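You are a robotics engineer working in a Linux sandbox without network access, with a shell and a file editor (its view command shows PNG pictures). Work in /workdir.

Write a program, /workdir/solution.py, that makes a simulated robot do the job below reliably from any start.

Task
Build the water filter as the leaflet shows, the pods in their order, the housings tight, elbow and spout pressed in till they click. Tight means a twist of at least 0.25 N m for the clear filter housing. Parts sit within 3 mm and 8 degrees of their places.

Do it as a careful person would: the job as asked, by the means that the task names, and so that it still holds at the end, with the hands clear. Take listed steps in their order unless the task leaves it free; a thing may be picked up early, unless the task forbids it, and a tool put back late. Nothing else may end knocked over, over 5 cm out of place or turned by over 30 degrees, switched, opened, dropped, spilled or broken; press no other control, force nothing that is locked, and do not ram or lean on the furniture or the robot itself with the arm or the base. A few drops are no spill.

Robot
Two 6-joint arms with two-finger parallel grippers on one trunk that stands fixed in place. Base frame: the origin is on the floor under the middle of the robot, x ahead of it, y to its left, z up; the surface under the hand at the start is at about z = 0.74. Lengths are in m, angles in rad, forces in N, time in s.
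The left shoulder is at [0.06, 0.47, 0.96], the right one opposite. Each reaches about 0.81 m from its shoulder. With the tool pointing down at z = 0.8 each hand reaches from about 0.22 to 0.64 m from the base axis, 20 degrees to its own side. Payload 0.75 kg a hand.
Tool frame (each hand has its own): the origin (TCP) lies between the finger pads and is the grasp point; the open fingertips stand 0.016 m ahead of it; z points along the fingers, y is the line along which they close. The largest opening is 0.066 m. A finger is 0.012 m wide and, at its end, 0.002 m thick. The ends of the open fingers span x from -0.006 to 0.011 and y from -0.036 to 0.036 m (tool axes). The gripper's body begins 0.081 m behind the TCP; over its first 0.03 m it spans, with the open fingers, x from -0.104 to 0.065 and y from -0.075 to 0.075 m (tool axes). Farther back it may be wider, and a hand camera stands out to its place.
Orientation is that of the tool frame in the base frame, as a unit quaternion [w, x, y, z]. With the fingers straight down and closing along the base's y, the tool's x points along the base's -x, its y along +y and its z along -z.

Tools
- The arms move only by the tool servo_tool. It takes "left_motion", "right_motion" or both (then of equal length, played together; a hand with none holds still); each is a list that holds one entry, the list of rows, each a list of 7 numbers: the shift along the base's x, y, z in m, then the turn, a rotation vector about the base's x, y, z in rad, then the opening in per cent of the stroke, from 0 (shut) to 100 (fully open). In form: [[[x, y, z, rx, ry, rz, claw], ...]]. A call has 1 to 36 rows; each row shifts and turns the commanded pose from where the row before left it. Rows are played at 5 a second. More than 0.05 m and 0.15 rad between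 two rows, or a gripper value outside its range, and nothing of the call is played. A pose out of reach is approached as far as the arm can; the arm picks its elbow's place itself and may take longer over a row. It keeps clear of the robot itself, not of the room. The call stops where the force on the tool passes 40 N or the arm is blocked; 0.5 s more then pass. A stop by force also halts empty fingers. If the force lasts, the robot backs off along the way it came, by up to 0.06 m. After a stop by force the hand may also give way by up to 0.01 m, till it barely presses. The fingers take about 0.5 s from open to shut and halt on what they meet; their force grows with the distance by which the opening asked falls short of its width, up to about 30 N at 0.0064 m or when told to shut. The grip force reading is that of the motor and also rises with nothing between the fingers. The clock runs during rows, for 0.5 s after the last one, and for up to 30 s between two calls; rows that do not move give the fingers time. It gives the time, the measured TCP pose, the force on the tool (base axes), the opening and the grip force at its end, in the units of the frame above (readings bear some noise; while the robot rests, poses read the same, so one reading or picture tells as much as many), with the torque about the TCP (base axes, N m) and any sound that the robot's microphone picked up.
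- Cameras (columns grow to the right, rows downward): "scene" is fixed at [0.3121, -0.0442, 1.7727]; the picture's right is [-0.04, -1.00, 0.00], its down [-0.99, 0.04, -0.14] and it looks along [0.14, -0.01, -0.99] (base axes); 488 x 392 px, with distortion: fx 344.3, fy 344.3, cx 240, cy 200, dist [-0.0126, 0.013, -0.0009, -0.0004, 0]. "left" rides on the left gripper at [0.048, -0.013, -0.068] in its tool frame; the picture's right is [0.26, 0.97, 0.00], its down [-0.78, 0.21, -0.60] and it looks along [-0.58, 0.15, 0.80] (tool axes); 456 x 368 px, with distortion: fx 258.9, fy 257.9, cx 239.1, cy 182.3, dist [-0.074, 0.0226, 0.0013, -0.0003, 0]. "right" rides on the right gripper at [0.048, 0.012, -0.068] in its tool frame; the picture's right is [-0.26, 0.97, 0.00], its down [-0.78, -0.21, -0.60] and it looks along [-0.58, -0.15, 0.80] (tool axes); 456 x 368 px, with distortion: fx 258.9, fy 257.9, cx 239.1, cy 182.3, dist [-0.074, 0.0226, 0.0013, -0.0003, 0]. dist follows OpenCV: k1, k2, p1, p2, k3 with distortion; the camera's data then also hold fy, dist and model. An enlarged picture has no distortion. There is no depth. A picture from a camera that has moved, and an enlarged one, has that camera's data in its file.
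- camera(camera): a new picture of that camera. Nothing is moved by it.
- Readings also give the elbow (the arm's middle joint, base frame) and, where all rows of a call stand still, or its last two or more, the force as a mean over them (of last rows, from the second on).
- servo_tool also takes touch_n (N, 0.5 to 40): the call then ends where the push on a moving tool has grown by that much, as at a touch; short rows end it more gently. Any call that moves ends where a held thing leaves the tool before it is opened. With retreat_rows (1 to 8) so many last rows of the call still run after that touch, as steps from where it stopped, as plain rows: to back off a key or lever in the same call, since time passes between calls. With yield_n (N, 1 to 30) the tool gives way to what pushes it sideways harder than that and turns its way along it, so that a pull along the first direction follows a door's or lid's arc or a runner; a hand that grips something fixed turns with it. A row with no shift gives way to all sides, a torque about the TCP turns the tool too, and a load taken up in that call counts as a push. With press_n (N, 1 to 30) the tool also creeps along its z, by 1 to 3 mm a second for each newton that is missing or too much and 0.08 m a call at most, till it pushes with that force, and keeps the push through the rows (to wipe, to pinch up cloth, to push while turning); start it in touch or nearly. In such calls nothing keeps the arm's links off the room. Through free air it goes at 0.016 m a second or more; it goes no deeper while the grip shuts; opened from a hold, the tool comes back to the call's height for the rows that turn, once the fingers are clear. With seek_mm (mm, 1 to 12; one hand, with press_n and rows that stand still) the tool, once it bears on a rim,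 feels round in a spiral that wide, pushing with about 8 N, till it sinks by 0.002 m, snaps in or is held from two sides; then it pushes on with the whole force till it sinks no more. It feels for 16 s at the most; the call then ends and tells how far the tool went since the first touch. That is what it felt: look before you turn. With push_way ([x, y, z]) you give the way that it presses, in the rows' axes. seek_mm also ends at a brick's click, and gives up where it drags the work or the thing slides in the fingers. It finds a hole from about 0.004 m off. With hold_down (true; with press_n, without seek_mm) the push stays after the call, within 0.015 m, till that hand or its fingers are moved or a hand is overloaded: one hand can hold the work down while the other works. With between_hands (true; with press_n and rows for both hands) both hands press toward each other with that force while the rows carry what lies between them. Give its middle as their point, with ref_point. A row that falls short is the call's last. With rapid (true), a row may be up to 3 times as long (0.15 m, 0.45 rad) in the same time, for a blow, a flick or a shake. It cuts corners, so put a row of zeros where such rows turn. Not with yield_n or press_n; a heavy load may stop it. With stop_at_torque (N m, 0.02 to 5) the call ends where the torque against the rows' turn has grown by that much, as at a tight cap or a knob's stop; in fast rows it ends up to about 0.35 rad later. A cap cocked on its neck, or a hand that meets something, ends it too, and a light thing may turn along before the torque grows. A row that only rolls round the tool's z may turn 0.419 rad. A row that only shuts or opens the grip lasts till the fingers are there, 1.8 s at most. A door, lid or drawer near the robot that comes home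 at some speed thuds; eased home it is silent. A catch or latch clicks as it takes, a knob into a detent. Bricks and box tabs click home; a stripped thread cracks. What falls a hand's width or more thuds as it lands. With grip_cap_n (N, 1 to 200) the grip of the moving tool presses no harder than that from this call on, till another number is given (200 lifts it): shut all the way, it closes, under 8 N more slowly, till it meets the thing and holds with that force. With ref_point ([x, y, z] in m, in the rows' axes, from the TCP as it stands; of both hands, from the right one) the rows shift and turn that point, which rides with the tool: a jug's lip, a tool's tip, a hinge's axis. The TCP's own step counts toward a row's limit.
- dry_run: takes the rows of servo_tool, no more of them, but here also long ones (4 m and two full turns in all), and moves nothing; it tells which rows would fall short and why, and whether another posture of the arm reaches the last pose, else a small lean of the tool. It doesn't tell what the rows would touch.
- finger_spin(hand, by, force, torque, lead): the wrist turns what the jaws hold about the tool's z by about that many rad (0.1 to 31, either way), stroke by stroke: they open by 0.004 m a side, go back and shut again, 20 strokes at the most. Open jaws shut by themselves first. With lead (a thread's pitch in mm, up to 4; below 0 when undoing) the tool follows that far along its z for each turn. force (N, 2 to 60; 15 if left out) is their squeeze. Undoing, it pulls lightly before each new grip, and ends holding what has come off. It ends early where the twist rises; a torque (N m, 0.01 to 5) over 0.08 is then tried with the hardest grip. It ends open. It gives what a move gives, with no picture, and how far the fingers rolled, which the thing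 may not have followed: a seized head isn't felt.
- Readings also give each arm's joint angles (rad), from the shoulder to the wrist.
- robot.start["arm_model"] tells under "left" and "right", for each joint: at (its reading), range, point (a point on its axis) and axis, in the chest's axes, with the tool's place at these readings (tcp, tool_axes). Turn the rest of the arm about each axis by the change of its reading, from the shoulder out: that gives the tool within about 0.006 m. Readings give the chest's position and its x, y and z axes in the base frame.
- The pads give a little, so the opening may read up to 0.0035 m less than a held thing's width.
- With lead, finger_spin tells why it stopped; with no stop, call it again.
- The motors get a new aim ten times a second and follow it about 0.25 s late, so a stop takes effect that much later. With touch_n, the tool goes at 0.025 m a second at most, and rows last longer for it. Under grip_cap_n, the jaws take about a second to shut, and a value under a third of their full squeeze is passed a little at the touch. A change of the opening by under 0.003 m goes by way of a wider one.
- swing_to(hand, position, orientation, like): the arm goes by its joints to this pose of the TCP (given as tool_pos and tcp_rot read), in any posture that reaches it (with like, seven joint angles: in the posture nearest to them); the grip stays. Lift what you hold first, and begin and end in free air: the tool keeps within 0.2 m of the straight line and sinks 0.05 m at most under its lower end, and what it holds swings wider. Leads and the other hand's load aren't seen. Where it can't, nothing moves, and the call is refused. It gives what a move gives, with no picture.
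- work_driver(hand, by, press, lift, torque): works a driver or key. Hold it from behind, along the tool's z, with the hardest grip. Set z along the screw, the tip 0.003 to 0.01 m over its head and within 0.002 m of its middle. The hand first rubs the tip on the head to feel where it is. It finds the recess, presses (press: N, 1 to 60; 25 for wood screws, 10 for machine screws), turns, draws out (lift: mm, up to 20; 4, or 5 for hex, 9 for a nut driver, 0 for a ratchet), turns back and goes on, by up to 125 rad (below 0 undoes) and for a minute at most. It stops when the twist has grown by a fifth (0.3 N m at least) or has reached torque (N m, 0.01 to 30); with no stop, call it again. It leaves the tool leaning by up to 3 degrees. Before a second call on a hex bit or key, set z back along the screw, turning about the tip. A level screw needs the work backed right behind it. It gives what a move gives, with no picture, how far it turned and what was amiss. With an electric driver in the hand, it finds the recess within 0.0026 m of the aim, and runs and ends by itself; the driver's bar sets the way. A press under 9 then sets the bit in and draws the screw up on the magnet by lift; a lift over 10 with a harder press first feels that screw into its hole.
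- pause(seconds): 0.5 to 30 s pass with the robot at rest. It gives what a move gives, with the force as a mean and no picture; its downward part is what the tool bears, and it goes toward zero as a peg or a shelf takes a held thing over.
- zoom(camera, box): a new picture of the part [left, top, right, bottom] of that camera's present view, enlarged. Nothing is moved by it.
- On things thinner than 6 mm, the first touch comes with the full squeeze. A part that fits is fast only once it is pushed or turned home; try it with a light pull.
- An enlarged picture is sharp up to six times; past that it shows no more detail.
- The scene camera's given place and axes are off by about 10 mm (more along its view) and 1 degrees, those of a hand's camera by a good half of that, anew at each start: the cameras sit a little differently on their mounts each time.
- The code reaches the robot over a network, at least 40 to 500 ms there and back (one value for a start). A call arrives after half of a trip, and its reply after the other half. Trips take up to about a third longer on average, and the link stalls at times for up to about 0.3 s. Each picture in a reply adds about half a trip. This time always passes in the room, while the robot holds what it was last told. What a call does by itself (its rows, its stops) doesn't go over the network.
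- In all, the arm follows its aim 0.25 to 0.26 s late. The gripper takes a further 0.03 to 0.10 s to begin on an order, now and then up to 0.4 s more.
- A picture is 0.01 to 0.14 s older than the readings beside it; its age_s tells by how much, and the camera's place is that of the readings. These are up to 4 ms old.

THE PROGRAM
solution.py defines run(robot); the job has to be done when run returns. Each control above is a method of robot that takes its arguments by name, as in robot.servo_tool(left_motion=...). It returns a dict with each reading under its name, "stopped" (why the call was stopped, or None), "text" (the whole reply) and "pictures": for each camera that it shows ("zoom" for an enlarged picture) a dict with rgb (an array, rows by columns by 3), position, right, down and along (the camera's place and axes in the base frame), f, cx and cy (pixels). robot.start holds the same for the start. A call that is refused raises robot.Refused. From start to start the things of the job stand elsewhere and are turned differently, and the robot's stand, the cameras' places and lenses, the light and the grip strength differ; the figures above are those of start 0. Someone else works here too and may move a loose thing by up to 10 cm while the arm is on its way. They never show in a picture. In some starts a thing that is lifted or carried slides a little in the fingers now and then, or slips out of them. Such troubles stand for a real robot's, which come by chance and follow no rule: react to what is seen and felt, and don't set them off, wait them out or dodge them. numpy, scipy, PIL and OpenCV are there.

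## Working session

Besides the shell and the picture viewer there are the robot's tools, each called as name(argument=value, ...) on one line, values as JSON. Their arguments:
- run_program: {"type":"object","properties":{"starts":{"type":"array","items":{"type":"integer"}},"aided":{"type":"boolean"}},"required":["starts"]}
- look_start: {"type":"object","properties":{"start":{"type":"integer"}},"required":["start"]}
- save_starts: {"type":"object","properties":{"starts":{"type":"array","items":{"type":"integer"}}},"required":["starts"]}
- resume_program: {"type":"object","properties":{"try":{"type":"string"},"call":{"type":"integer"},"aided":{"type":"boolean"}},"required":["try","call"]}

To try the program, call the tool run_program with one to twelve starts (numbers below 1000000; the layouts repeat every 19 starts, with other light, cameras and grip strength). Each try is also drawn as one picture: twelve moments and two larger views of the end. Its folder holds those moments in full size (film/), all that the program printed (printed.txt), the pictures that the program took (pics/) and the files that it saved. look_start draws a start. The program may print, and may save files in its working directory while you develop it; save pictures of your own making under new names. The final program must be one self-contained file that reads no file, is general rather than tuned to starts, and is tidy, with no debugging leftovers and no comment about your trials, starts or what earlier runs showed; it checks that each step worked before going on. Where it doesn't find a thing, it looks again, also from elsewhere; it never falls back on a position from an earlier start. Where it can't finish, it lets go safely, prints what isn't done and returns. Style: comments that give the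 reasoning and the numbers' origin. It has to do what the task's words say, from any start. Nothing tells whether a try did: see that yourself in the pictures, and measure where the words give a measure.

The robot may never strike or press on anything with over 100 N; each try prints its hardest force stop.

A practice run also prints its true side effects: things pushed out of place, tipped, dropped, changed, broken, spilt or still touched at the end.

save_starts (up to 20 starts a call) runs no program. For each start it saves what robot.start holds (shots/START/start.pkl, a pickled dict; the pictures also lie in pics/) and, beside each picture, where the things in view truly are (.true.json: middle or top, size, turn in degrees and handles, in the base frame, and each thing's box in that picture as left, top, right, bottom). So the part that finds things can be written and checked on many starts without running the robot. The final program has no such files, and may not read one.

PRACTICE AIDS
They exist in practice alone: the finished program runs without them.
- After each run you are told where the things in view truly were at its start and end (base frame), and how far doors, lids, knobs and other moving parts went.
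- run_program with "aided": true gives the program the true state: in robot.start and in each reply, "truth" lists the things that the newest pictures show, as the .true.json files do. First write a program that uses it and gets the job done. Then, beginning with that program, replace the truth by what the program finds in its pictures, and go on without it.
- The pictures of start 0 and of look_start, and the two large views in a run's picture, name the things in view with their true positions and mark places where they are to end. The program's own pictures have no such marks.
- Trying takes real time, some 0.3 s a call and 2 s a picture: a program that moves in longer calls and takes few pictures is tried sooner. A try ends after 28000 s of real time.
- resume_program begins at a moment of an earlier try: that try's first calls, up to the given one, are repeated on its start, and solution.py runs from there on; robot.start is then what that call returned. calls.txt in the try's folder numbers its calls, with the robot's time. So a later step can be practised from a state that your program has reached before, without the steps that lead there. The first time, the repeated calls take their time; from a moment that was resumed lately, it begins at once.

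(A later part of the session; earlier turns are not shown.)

```bash
cd /workdir; ls; wc -l parts/*
```

```text
build.py
exp
parts
pics
runs
shots
solution.py
src
start0
tmp
   108 parts/10_maths.py
   153 parts/20_shapes.py
   110 parts/25_kit.py
   309 parts/30_vision.py
   201 parts/40_arm.py
    66 parts/45_cameras.py
   249 parts/50_world.py
   219 parts/60_planning.py
   331 parts/70_hand.py
   358 parts/80_job.py
  2104 total
```

```bash
cd /workdir; cat parts/70_hand.py
```

```text
# ---------------------------------------------------------------- what one hand can do
# For the calibration: bearing from the shoulder (degrees outward), reach, height,
# the spot along the plate that is looked at, and the roll. They spread all six joints.
OUTLOOKS = ((-10, 0.47, 0.98, 0.09, -25), (-30, 0.33, 1.03, 0.06, 25), (-45, 0.48, 1.03, 0.04, 50),
            (-65, 0.5, 0.99, 0.0, 15), (-55, 0.36, 0.99, 0.06, -30), (-38, 0.54, 0.98, 0.09, -40),
            (-22, 0.54, 0.98, 0.11, -55), (-28, 0.52, 0.97, 0.06, 0), (-10, 0.52, 1.0, 0.09, 15))
HOVER = 7 * MM
PITCH, SCREWED = 2 * MM, 6.6 * MM    # a housing sinks that far with each turn, and in all
THREAD = 1.4 * SCREWED / PITCH * 2 * np.pi
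TIGHT = 0.33            # N m: a third more than the task asks


class Hand:
    def __init__(self, world, arm):
        self.world, self.arm, self.eye = world, arm, world.eyes[arm]
        self.other = next(eye for eye in world.eyes.values() if eye is not self.eye)
        # What it holds, that part's pose in the tool's frame, its width and the spot of it between the pads.
        self.part = self.hold = self.width = self.spot = None
        self.mishaps = []       # tool poses at which something went wrong

    def obstacles(self, *but):
        return self.world.things(self.part, *but) + self.other.arm.bodies()

    def travel(self, q):
        load = apply(self.hold, self.part.shape.surface) if self.part else np.zeros((0, 3))
        self.arm.play(self.arm.tour(route(self.arm, q, self.obstacles(), load)))
        if self.part:
            self.part.T = self.arm.tool() @ self.hold

    def lift(self):
        """Goes up till the fingers and their load are free."""
        arm = self.arm
        rise = headroom(Thing(self.part.shape, arm.tool() @ self.hold), self.obstacles()) if self.part else 0.04
        arm.play([raised(arm, arm.goal, height) for height in arm.tool()[2, 3] + rise * eased(int(rise / 0.012) + 2)])

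    def park(self):
        """Stands out of the scene camera's way, with the plate in view between the open fingers."""
        arm, plate = self.arm, self.world.plate
        place = np.array([0.33, 0.44 * arm.sign - 0.01, 1.0])
        x, y, _ = (plate.T[:3, 3] if plate else 0.55 * X) - place
        q = arm.joints(shift(place) @ leaning(np.arctan2(y, x), 42 * DEG))
        arm.opening = 0 if self.part else STROKE
        if plate and norm(q - arm.goal) > 0.1:
            self.travel(q)
        if arm.adrift:
            arm.swing(q)
        arm.trim = np.zeros(6)

    def look_out(self, bearing, reach, height, aside, roll):
        arm = self.arm
        place = arm.shoulder * (1 - Z) + apply(turn(Z, bearing * DEG * arm.sign), reach * X) + height * Z
        x, y, z = apply(self.world.plate.T, aside * arm.sign * Y) - place
        tilt = np.arctan2(np.hypot(x, y), -z) - 14 * DEG
        arm.play(arm.tour(arm.follow([shift(place) @ leaning(np.arctan2(y, x), tilt, roll * DEG * arm.sign)])))

    def calibrate(self):
        arm, world, shots = self.arm, self.world, []
        for outlook in (None, *OUTLOOKS):
            if outlook:
                self.look_out(*outlook)
            shots.append((arm.q, self.eye.snap(), world.blockers(self.eye)))
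        if self.eye.calibrate(shots, world.landmarks(), world.things()) > 2:
            raise Setback(f"the {arm.side} arm's pictures disagree")

    # -- looking

    def view(self):
        view = self.world.view(self.eye)
        view.shaded = True
        return view

    def sees(self, part, tilt):
        """Measures a loose part, which may be tilted that much more or less; tells whether it is there."""
        freedom = Freedom(part, 3 * MM, (tilt, tilt, 0.08), shift(part.anchor))
        return fit([freedom], [part], [self.view()], self.world.things())[0] > 0.38

    def slippage(self, slide=2 * MM, swing=0.06):
        """How the held part may have moved: along the pads, and about the line between them."""
        return Freedom(self.part, (slide, 0.6 * MM, slide), (0.02, swing, 0.02), self.arm.tool() @ shift(PADS))

    def study_load(self, view):
        """Measures how the part is held; tells whether it was made out."""
        if self.empty():
            raise Setback(f"the {self.part.shape.name} has slipped out")
        part, tool = self.part, self.arm.tool()
        part.T = tool @ shift(-apply(self.hold, self.spot) * Y) @ self.hold     # the fingers centre it
        guesses = [(0, self.slippage()), (0, self.slippage(8 * MM, 0.25)), (-18 * MM, self.slippage(6 * MM, 0.15))]
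        seen = best_fit(part, [view], self.world.things(), guesses) > 0.35
        if seen:
            self.hold = inv(tool) @ part.T
        part.T = tool @ self.hold
        return seen

    def study_site(self, spot):
        """Measures the plate round a spot, and the held part, with this hand's camera and from the side."""
        world, own, loads = self.world, self.view(), [self.part] if self.part else []
        if loads and not self.study_load(own):
            raise Setback(f"the {self.part.shape.name} is not as it was taken")
        points = np.vstack([spot + 0.02 * spokes(1, 1), *(apply(part.T, part.shape.box) for part in loads)])
        cameras = [self.other] + [world.camera for part in loads if part.shape.pointed]    # a turn shows from above
        outer = [world.view(camera, around(points)) for camera in cameras]
        base, others = world.assembly()
        freedoms = [world.register(view, base, others) for view in outer] + [self.slippage() for _ in loads]
        # The plate is taken to be where this arm finds it, so that the arm's small errors drop out.
        whole = Freedom(base, 2 * MM, (0.004, 0.004, 0.012), shift(spot), riders=outer)
        fit([whole], [base, *loads], [own, *outer], others)
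        if fit([whole, *freedoms], [base, *loads], [own, *outer], others, roam=False)[0] < 0.25:
            raise Setback("the base plate is not where it was")
        before, world.plate.T = world.plate.T, base.T
        world.carry_along(world.plate, before, loads)
        if loads:
            self.hold = inv(self.arm.tool()) @ self.part.T

    def empty(self):
        return self.part is None or self.arm.width < 0.5 * self.width

    # -- taking up and letting go

    def reach_for(self, part, site, choice, by_plate=False):
        """Brings the open fingers round the part, going by what the hand's camera shows of it, or of the plate."""
        arm = self.arm
        expected = part.T = site.part.T
        arm.opening, site.part = site.grasps.openings[choice], part
        self.travel(arm.follow([site.stops(choice)[1]])[0])
        level = min(abs(abs(tilt) - part.tilt) for tilt in (0, np.pi, *part.shape.rests)) < 0.01
        for _ in range(3):
            at, back, _ = site.stops(choice)
            arm.settle(back, at, 1.3 * MM, 3)
            if by_plate:
                self.study_site(part.anchor)
            else:
                part.T = expected
                if not self.sees(part, 0.012 if level else 0.06):
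                    part.T = expected
                    self.world.doubted.append(part)
                    self.world.lose(part)
                    raise Setback(f"the {part.shape.name} is not where it was")
            if norm((site.stops(choice)[0] - at)[:3, 3]) < 2.2 * MM:
                break
        at = site.stops(choice)[0]
        bite = apply(part.T, part.shape.surface)[:, 2].max() - apply(at, finger_points(arm.width)[0])[:, 2].min()
        # To get a ring that lies flat, the fingertips have to be right down on the ground.
        self.advance(shift(-3 * MM * Z) @ at if bite < 5 * MM else at)

    def advance(self, T, speed=0.07):
        """Slides to T, and makes up for what the arm stays short."""
        arm = self.arm
        way = unit((T - arm.tool(arm.goal))[:3, 3])
        arm.slide(T, speed)
        short = (T - arm.tool())[:3, 3] @ way
        if short > 1.3 * MM:
            arm.slide(shift(min(short, 4 * MM) * way) @ T)

    def grasp(self, part, site, choice):
        arm, width = self.arm, site.grasps.widths[choice]
        arm.grip(0)
        if not -4.5 * MM < arm.width - width < 2.5 * MM:     # the pads give, so the opening reads less
            arm.grip(site.grasps.openings[choice])
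            raise Setback(f"the fingers did not get the {part.shape.name}")
        self.part, self.width, self.spot = part, width, apply(site.grasps.poses[choice], PADS)
        self.hold = inv(arm.tool()) @ part.T

    def pick(self, part, site, choice):
        self.mishaps.append(site.stops(choice)[0])
        self.reach_for(part, site, choice)
        self.grasp(part, site, choice)
        part.holder = None
        self.arm.slide(shift(site.rise * Z) @ self.arm.tool(self.arm.goal))
        self.study_load(self.view())
        self.mishaps.pop()

    def grasps(self):
        return present_grasps(self.part.shape, self.hold, self.width)

    def release(self, holder=None):
        """Takes any push off the part, opens and draws back."""
        arm, part, grasps, tool = self.arm, self.part, self.grasps(), self.arm.tool()
        part.T, part.holder = tool @ self.hold, holder
        if norm((arm.tool(arm.goal) - tool)[:3, 3]) > 4.5 * MM:
            arm.slide(tool)
        self.part = None
        self.world.seen.pop(part, None)
        arm.grip(grasps.openings[0])
        arm.slide(drawn_back(arm.tool(arm.goal), grasps.backs[0]), 0.08)

    def withdraw(self):
        """Gets the fingers away from whatever they are at."""
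        arm = self.arm
        if gaps(apply(arm.tool(), finger_points(arm.width)[0]), self.world.things(), 0.02).min() < 0.015:
            arm.grip(max(arm.opening, arm.width + 0.018))
            try:
                arm.slide(drawn_back(arm.tool(arm.goal), 0.045))
            except Setback:
                self.lift()

    def upright_at(self, T):
        """The tool pose that has the held part at T, up to a turn about the axis of a round one."""
        if not self.part.shape.pointed:
            now = self.arm.tool(self.arm.goal) @ self.hold
            T = pose(rot(arc(now[:3, 2], T[:3, 2])) @ now[:3, :3], T[:3, 3])
        return T @ inv(self.hold)

    def carry(self, sites):
        """Takes the held part to just above the best of the sites; gives its pose there."""
        move = best_site(sites)
        if move is NO_MOVE:
            raise Setback(f"the {self.part.shape.name} cannot be put there as it is held")
        at, _, lifted = move.sites[0].stops(move.choices[0])
        self.travel(self.arm.follow([lifted])[0])
        return at @ self.hold

    def set_down(self, T):
        part = self.part
        self.study_load(self.view())
        self.arm.settle(self.upright_at(shift(0.012 * Z) @ T), within=2 * MM, tries=2)
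        self.arm.slide(self.upright_at(shift(-MM * Z) @ T), 0.03)
        self.release()
        self.world.lose(part)       # it may roll or tip, so it is searched for afresh

    # -- putting into place

    def insert(self, seat, yaw):
        """Lowers the held part onto its seat and lets go; tells whether it went in."""
        arm, part = self.arm, self.part
        depth = min(seat.depth - seat.drop, 9 * MM)
        self.study_site(seat.mouth()[:3, 3])
        if part.tilt > 8 * DEG:         # it has swung in the fingers, so the arm's posture must be chosen anew
            return False
        if seat.over:
            self.line_up(seat, shift((seat.over + HOVER) * Z), 1.8 * MM)
        if part.shape is RING:
            self.hook(seat, depth)
        else:
            self.line_up(seat, shift(HOVER * Z) @ turn(Z, yaw), 1.1 * MM)
            self.advance(self.upright_at(shift(-depth * Z) @ seat.mouth(yaw)), 0.035)
        if not self.entered(seat, depth):
            self.mishaps.append(self.upright_at(seat.foot(yaw)))
            return False
        if seat.depth - seat.drop > depth + MM:
            if seat.column:     # the tube leans in its hole: stand it up first, or it would bind
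                arm.slide(self.upright_at(shift((seat.depth - depth - 4 * MM) * Z) @ seat.foot(yaw)))
            self.advance(self.upright_at(shift(seat.drop * Z) @ seat.foot(yaw)), 0.05)
        miss = (seat.foot() - arm.tool() @ self.hold)[:3, 3]
        if norm(miss) > seat.drop + 0.012:
            raise Setback(f"the {part.shape.name} has gone astray")
        if seat.column and norm(miss[:2]) > 1.5 * MM:     # nothing but the hand centres a stack of pods
            arm.settle(self.upright_at(shift(2 * MM * Z) @ seat.foot()), within=1.2 * MM, tries=3)
        self.release(self.world.plate)
        return True

    def line_up(self, seat, offset, within):
        """Holds the part at that offset from the mouth, by what the cameras see of the two."""
        for attempt in range(1, 5):
            self.arm.settle(self.upright_at(seat.mouth() @ offset), within=within, tries=4)
            self.study_site(seat.mouth()[:3, 3])
            miss = inv(seat.mouth() @ offset) @ self.part.T
            if norm(miss[:3, 3] * (1, 1, 0.25)) < within * attempt ** 0.3 and miss[2, 2] > np.cos(3 * DEG):
                return

    def hook(self, seat, depth):
        """Slips the ring over its boss.

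        Lowered level, a ring that is a millimetre off swivels between the pads and hangs on the rim.
        So its near side is dipped and drawn against the boss, which lets the far side pass.
        """
        ahead = unit(np.cross((inv(seat.mouth()) @ self.arm.tool())[:3, 1], Z))
        first, *rest = (shift(forward * MM * ahead + up * Z) @ turn(np.cross(ahead, Z), dip * DEG) for forward, up, dip in (
            (-4.5, HOVER, 10), (-4.5, -3.5 * MM, 10), (3, -3.5 * MM, 10), (1.5, -depth, 0)))     # mm, m, degrees
        self.line_up(seat, first, 1.1 * MM)
        for offset in rest:
            self.arm.slide(self.upright_at(seat.mouth() @ offset), 0.035)

    def entered(self, seat, depth):
        """Whether the part has passed the mouth; if it sits on the rim, it is first stirred a little."""
        arm, part = self.arm, self.part

        def inside():
            return (seat.mouth() - arm.tool() @ self.hold)[2, 3] > 0.5 * depth
        if not inside():
            centre = arm.tool(arm.goal)
            arm.play(arm.follow([*(shift(4 * MM * spokes(1, 0.5)) @ centre), centre]))
        self.study_site(seat.mouth()[:3, 3])
        return inside() and part.tilt < 11 * DEG and norm((part.T - seat.mouth())[:2, 3]) < 6 * MM

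    def twist(self, angle, about, step, **options):
        """Turns the tool about the upright line through a point, step radians a row."""
        start = self.arm.tool(self.arm.goal)
        rows = int(abs(angle) / step) + 2
        self.arm.play(self.arm.follow(swivel(start, about, np.outer(np.arange(1, rows + 1) / rows, angle * Z))), **options)

    def screw(self, part, move, angle, slack):
        """Turns a housing stroke by stroke, till two strokes running have ended at the torque.

        slack is how far it surely runs free. Past that the strokes are slow, since a stop comes late.
        """
        arm, site, choice, turned, stops = self.arm, move.sites[0], move.choices[0], 0, 0
        self.reach_for(part, site, choice, by_plate=True)
        start, axis = site.stops(choice)[0], part.middle
        while turned < THREAD:
            self.grasp(part, site, choice)
            try:
                self.twist(angle, axis, 0.13 if turned - angle < slack and not stops else 0.05, stop_at_torque=TIGHT)
                stops = 0
            except Stopped:
                if "torque" not in str(arm.reply["stopped"]):
                    raise
                stops += 1
            stroke = abs(step_between(start, arm.tool())[5])
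            if stops > 1 and stroke < 25 * DEG:
                return self.release(self.world.plate)
            turned, self.part, arm.opening = turned + max(stroke, 25 * DEG), None, STROKE
            way_back = np.outer(np.linspace(-stroke, 0, int(stroke / 0.14) + 2), Z)
            arm.play([arm.goal, arm.goal, *arm.follow(swivel(start, axis, way_back))])
            if norm((arm.tool() - start)[:3, 3] * (1, 1, 0.5)) > 2.2 * MM:
                arm.settle(start, swivel(start, axis, -0.1 * angle * Z), 1.5 * MM, 2)
        raise Setback("the housing does not get tight")

    def latched(self):
        """A fitting snaps as it goes home and pops if it comes loose again."""
        return self.arm.sounds[-1:] in (["snap"], ["click"])

    def press(self):
        """Pushes straight down, harder and harder, till the held part is heard to snap in, and lets go."""
        arm = self.arm
        rest, give = arm.aim, -arm.jacobian(arm.q)[2] / STIFFNESS
        for force in range(3, 18, 2):     # it takes about 6 N, and the pads slide at about 15
            if not self.latched():
                arm.send(np.linspace(arm.aim, rest + force * give, 4)[1:])
        arm.opening = self.grasps().openings[0]     # shut fingers would draw it out as the push ends
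        arm.send(np.linspace(arm.aim, rest, 4))
        self.release(self.world.plate)
```

```bash
cd /workdir; cat parts/80_job.py
```

```text
# ---------------------------------------------------------------- the job
REGRIP = 6      # what setting a part down and taking it up anew adds to a plan's cost


class Seat:
    """Where a part belongs.

    In mm: its place along the plate, the height of its foot when home and when it starts to
    enter, how far above home the fingers let go, and how far above the mouth it has to pass
    over other parts. column holds the seats of the tube that it goes on and of what is on that.
    """

    def __init__(self, plate, kind, y, foot, mouth, drop, over=0, column=()):
        self.plate, self.kind, self.y, self.column = plate, kind, y, column
        self.home = shift(MM * (y * Y + foot * Z))
        self.depth, self.drop, self.over = (mouth - foot) * MM, drop * MM, over * MM
        self.part = None

    def __str__(self):
        return self.kind.name + (f" at station {STATIONS.index(self.y) + 1}" if self.y in STATIONS else "")

    def foot(self, yaw=0.0):
        return self.plate.T @ self.home @ turn(Z, yaw)

    def top(self):
        return apply(self.part.T, self.kind.length * Z)

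    def mouth(self, yaw=0.0):
        T = self.foot(yaw) @ shift(self.depth * Z)
        if self.column:
            T[:2, 3] = self.column[0].top()[:2]
        return T

    def yaw(self, T):
        M = inv(self.foot()) @ T
        return np.arctan2(M[1, 0], M[0, 0]) * self.kind.pointed

    def height(self, part):
        return apply(inv(self.foot()), part.T[:3, 3])[2]

    def aside(self, part):
        return apply(inv(self.foot()), part.anchor) * (1 - Z)

    def holds(self, part, low=-2.2 * MM, high=2.2 * MM):
        """Whether the part stands here, inside the task's 3 mm and 8 degrees."""
        return norm(self.aside(part)) < 2.5 * MM + 2 * MM * (self.kind is TUBE) and (
            low < self.height(part) < high and part.tilt < 6.5 * DEG)

    def take(self, part):
        """Counts the part as done. Only what is on a tube has play to the side."""
        offset = self.aside(part) * bool(self.column) - SCREWED * (self.kind is HOUSING) * Z
        self.part, part.done, part.T = part, True, self.foot() @ shift(offset)


def leaflet_seats(plate):
    """All seats in the leaflet's order."""
    seats = [Seat(plate, RING, y, 0, BOSS, 5.5) for y in STATIONS]      # the fingertips reach below a ring
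    seats += [Seat(plate, TUBE, y, 0, BOSS, 1) for y in STATIONS]
    for kind, y in (*zip(CARTRIDGES, STATIONS), *product(PODS, STATIONS[2:]), *product([CAP], STATIONS)):
        column = [seat for seat in seats if seat.y == y and seat.kind is not RING]
        foot = BOSS + sum(seat.kind.length for seat in column[1:]) / MM
        seats.append(Seat(plate, kind, y, foot, TUBE.length / MM, 0.5, column=column))
    # A housing's home here is where it lands on the thread. The middle one is turned while there is most room.
    seats += [Seat(plate, HOUSING, y, 10.3, BOSS, -0.5, over=96) for y in sorted(STATIONS, key=abs)]
    return seats + [Seat(plate, kind, y, -STEM, 0, 3) for kind, y in zip((ELBOW, SPOUT), PORTS)]


class Job:
    def __init__(self, robot):
        self.sounds = []
        arms = [Arm(robot, side, self.sounds) for side in ("left", "right")]
        self.world = World(robot, arms)
        self.hands = [Hand(self.world, arm) for arm in arms]
        self.seats = []

    def persist(self, step, *arguments, tries=6):
        """Does a step; after a setback it frees the hands and has another go."""
        for left in range(tries)[::-1]:
            try:
                self.free_hands()
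                return step(*arguments)
            except Setback as setback:
                print(f"setback: {setback}")
                if not left:
                    raise

    def free_hands(self):
        for hand in self.hands:
            if hand.part and hand.empty():
                self.world.lose(hand.part)
                hand.part = None
            if hand.part and hand.part.holder:
                hand.release(hand.part.holder)
            elif hand.part:
                hand.lift()
                hand.study_load(hand.view())
                hand.set_down(hand.carry(self.ways_down(hand, self.rests(hand.part, anyhow=True))))
            hand.withdraw()
            hand.park()

    def get_ready(self):
        self.world.take_stock()
        self.seats = leaflet_seats(self.world.plate)

    # -- choosing moves

    def places(self, part, targets=None, without=(), added=()):
        """For each target (a pose of the part and its extra cost; else where it lies), both hands' sites."""
        if targets is None:
            ends = [part.T] + [swivel(part.T, part.middle, np.pi * part.T[:3, 0])] * part.shape.two_ended
            spins = [0] if part.shape.pointed else [0, 3.3, 6.7]     # these fill the gaps between the grips' bearings
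            targets = [(T @ turn(Z, spin * DEG), 0) for T in ends for spin in spins]
        obstacles = [[*hand.obstacles(part, *without), *added] for hand in self.hands]
        return [[Site(hand, Thing(part.shape, T), all_grasps(part.shape), things, extra)
                 for hand, things in zip(self.hands, obstacles)] for T, extra in targets]

    def access(self, part, **changes):
        """The cost of the easiest grasp of the part where it lies."""
        return best_site(sum(self.places(part, **changes), [])).cost

    def ways_down(self, hand, targets):
        grasps, obstacles = hand.grasps(), hand.obstacles()
        return [Site(hand, Thing(hand.part.shape, T), grasps, obstacles, extra) for T, extra in targets]

    def rests(self, part, anyhow=False):
        """Free poses on the board for a part that has to change hands or be taken another way.

        anyhow adds, as a last resort, poses with its present tilt.
        """
        world, kind = self.world, part.shape
        things = [thing for thing in world.things(part) if thing.shape not in (BOARD, TABLE)]
        loose = [other for other in world.parts if other is not part and not other.holder]
        spots = apply(world.board.T, grid(np.arange(-0.14, 0.05, 0.02), np.arange(-0.32, 0.33, 0.02), [0]))
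        # A ring is much easier to take from a bar than from the board.
        targets = [(bar.T @ shift(BAR.high[2] * Z), REGRIP) for bar in world.fixtures if kind is RING and bar.shape is BAR
                   and all(norm(other.middle - bar.middle) > 0.05 for other in world.parts if other is not part)]
        attitudes = [(turn(X, tilt), REGRIP * (1 + (kind is RING))) for tilt in kind.rests]
        for R, cost in attitudes + [(pose(part.T[:3, :3]), 10 * REGRIP)] * anyhow:
            lying = abs(R[2, 2]) < 0.9999
            for yaw in np.arange(0, 360, 30 if lying else 360) * DEG:
                poses = shift(spots) @ resting(kind, turn(Z, yaw) @ R)
                points = apply(poses, kind.surface[::4])
                room, elbow_room = (gaps(points.reshape(-1, 3), group, reach).reshape(len(poses), -1).min(1)
                                    for group, reach in ((things, 0.04), (loose, 0.1)))
                room = np.minimum(room, (BOARD.high - np.abs(apply(inv(world.board.T), points)))[..., :2].min((1, 2)))
                costs = np.where(room > 0.012, cost + 2 * lying + 60 * (0.04 - room) + 30 * (0.1 - elbow_room), np.inf)
                targets += [(poses[k], costs[k]) for k in peaks(-costs, spots, 0.05, 30)]
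        return targets

    @staticmethod
    def goals(seat):
        """A fitting may go in pointing any way, since it can be turned in its port."""
        yaws = np.arange(-180, 180, 20) * DEG if seat.kind.pointed else [0]
        return [(shift(seat.drop * Z) @ seat.foot(yaw), 3 * abs(yaw)) for yaw in yaws]

    def plan(self, part, seats, direct=True):
        """The next move on the part's way to one of the seats, and whether it ends there."""
        start, goal = self.places(part), self.places(part, [goal for seat in seats for goal in self.goals(seat)])
        straight = best_chain([start, goal]) if direct else NO_MOVE
        if straight.cost < 2.5 * REGRIP:
            return straight, True
        rests = self.places(part, self.rests(part))
        move = min(straight, best_chain([start, rests, goal]), key=lambda move: move.cost)
        if move is NO_MOVE:
            move = best_chain([start, rests, rests, goal])
        return move, move is straight and move is not NO_MOVE

    def candidates(self, seat):
        """The parts that could fill a seat; like parts go to their seats in the order they lie from left to right."""
        parts = [part for part in self.world.parts if part.shape is seat.kind and not part.done]
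        rank = sum(other.kind is seat.kind and not other.part and other.y < seat.y for other in self.seats)
        ys = sorted(part.middle[1] for part in parts)[:rank + 1]
        return sorted(parts, key=lambda part: abs(part.middle[1] - ys[-1]) + 0.1 * part.middle[0])

    def stroke(self, part, angle):
        """The best grasp for turning a standing part toward that angle, and how far it gets."""
        turns, best = np.linspace(0, angle, int(abs(angle) / (20 * DEG)) + 2), (np.inf, NO_MOVE, 0)
        for hand in self.hands:
            obstacles = hand.obstacles(part)
            sites = [Site(hand, Thing(part.shape, part.T @ turn(Z, yaw)), all_grasps(part.shape), obstacles, rise=0)
                     for yaw in turns]
            for count in range(2, len(turns) + 1):
                move = best_move(sites[:count], rigid=True)
                best = min(best, ((move.cost / count + 2) / (count - 1), move, turns[count - 1]), key=lambda way: way[0])
        if best[1] is NO_MOVE:
            raise Setback(f"there is no room to turn the {part.shape.name}")
        return best[1:]

    # -- the steps

    def relay(self, part, move):
        """Lays the part on the board where the move ends, or else as near as its hold allows."""
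        hand, target = move.sites[0].hand, move.sites[1].part
        hand.pick(part, move.sites[0], move.choices[0])
        hand.set_down(hand.carry(self.ways_down(hand, [(target.T, 0)])))
        hand.park()
        self.world.survey()

    def move_aside(self, part):
        move, _ = self.plan(part, [seat for seat in self.seats if seat.kind is part.shape and not seat.part], direct=False)
        if move is not NO_MOVE:
            self.relay(part, move)

    def uncover(self, part):
        """Moves a neighbour aside if that makes the part much easier to get at."""
        saving = self.access(part) - 2 * REGRIP
        for other in self.world.parts:
            if saving > 0 and other is not part and not other.holder and norm(other.middle - part.middle) < 0.16:
                if self.access(part, without=[other]) + self.access(other) < saving:
                    return self.move_aside(other)

    def fetch_early(self):
        """Brings to the front what would be hard to get at behind the growing filter."""
        self.world.survey()
        kinds = [seat.kind for seat in self.seats]
        for part in sorted((part for part in self.world.parts if not part.holder), key=self.access):
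            earlier = self.seats[:kinds.index(part.shape) + kinds.count(part.shape) - 1]
            used = [other for other in self.world.parts if other.shape in kinds[:kinds.index(part.shape)]]
            later = self.access(part, without=used, added=[Thing(seat.kind, seat.foot()) for seat in earlier])
            if later > 2 * REGRIP and part in self.world.parts:
                self.uncover(part)
            if later > REGRIP and part in self.world.parts and self.access(part) + REGRIP < later:
                self.move_aside(part)

    def occupant(self, seat):
        """The part that is at the seat, freshly measured; one that is missing may have dropped onto it."""
        world, T = self.world, seat.foot()
        for part in [part for part in world.parts if part.shape is seat.kind and not part.done]:
            if norm((part.T - T)[:2, 3]) < 0.015:
                world.lose(part)
                T = part.T
        part = Part(seat.kind, T, world.plate)
        if seat.kind in world.missing and world.inspect(part):
            world.add(part)
            return part

    def look_round(self):
        """Searches for what is missing from other sides."""
        views = []
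        for hand in self.hands:
            for outlook in OUTLOOKS[::3]:
                hand.look_out(*outlook)
                views.append(self.world.view(hand.eye))
            hand.park()
        self.world.survey(views)

    def gauge(self, seat):
        """Measures how the seat's tube leans. It has about a millimetre of play in the boss and in each part on it."""
        tube, foot = seat.column[0].part, seat.column[0].foot()[:3, 3]
        guide = seat.column[-1].top() - foot if seat.column[1:] else 2 * BOSS * MM * Z
        tube.T = along(guide, foot)
        freedom = Freedom(tube, (0.4 * MM, 0.4 * MM, 0.4 * MM), np.array([1, 1, 0]) * MM / guide[2])
        if not self.world.inspect(tube, freedom):
            freedom.use(np.zeros(6))

    def place(self, part, move, seat):
        hand = move.sites[0].hand
        for _ in range(4):
            if seat.column:
                hand.park()
                self.gauge(seat)
            if not hand.part:
                hand.pick(part, move.sites[0], move.choices[0])
            if hand.insert(seat, seat.yaw(hand.carry(self.ways_down(hand, self.goals(seat))))):
                return
            hand.lift()
        raise Setback(f"the {seat} does not go in")

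    def bring(self, seat):
        """Gets a part to stand in the seat."""
        for _ in range(8):
            self.free_hands()
            there = self.occupant(seat)
            # A housing may have been screwed down already, and a fitting stands higher till it is pressed in.
            if there and seat.holds(there, -2.2 * MM - SCREWED * (seat.kind is HOUSING), (2.2 + 3 * seat.kind.pointed) * MM):
                return there
            self.world.survey()
            if not self.candidates(seat):
                self.look_round()
            for part in [there] if there else self.candidates(seat):
                self.uncover(part)
                move, direct = self.plan(part, [seat]) if part in self.world.parts else (NO_MOVE, False)
                if move is not NO_MOVE:
                    break
            else:
                raise Setback(f"no {seat.kind.name} is within reach")
            if direct:
                self.place(part, move, seat)
            else:
                self.relay(part, move)
        raise Setback(f"the {seat} does not sit right")

    def screw_on(self, seat, part):
        height = seat.height(part)
        part.T = seat.foot() @ shift(height * Z)
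        move, angle = self.stroke(part, -159 * DEG)
        move.sites[0].hand.screw(part, move, angle, (min(height, 0) + SCREWED - MM) / PITCH * 2 * np.pi)
        self.free_hands()
        part.T = seat.foot() @ shift(-0.7 * SCREWED * Z)
        if not (self.world.inspect(part) and seat.holds(part, -SCREWED - 2.5 * MM, -SCREWED + 1.8 * MM)):
            raise Setback(f"the {seat} is stuck short of its ring")

    def snap_in(self, seat, part):
        """Turns a fitting in its port till it points at the robot, and presses it home."""
        for _ in range(6):
            yaw = seat.yaw(part.T)
            if self.hands[0].latched() and seat.holds(part) and abs(yaw) < 5 * DEG:
                return
            # The long spout has to swing round on the side away from the housings.
            outward = np.sign(seat.y) * np.pi / 2 * (seat.kind is SPOUT)
            wanted, part.T = wrap(-yaw - outward) + outward, seat.foot(yaw) @ shift(MM * Z)
            move, angle = self.stroke(part, wanted)
            hand = move.sites[0].hand
            hand.reach_for(part, move.sites[0], move.choices[0], by_plate=True)
            hand.grasp(part, move.sites[0], move.choices[0])
            hand.twist(angle, part.T[:3, 3], 0.1)
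            for _ in range(3 * (angle == wanted)):
                hand.study_site(part.anchor)
                if abs(seat.yaw(part.T)) < 2.5 * DEG:
                    hand.press()
                    break
                hand.twist(-seat.yaw(part.T), part.T[:3, 3], 0.03)
            else:
                hand.release(self.world.plate)
            self.free_hands()
            if not self.world.inspect(part):
                break
        raise Setback(f"the {seat} has not clicked home")

    def fill(self, seat):
        part = self.bring(seat)
        if seat.kind is HOUSING:
            self.screw_on(seat, part)
        elif seat.kind.pointed:
            self.snap_in(seat, part)
        seat.take(part)
        self.sounds.clear()

    def build(self):
        self.persist(self.get_ready)
        for hand in self.hands:
            self.persist(hand.calibrate)
        self.persist(self.world.survey)
        self.persist(self.fetch_early)
        for seat in self.seats:
            self.persist(self.fill, seat)


def run(robot):
    job = Job(robot)
    try:
        job.build()
    except Setback:
        print("not done:", ", ".join(str(seat) for seat in job.seats if not seat.part) or "the whole job")
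    try:
        job.persist(job.free_hands)
    except Setback:
        print("not done: getting the hands clear")
```

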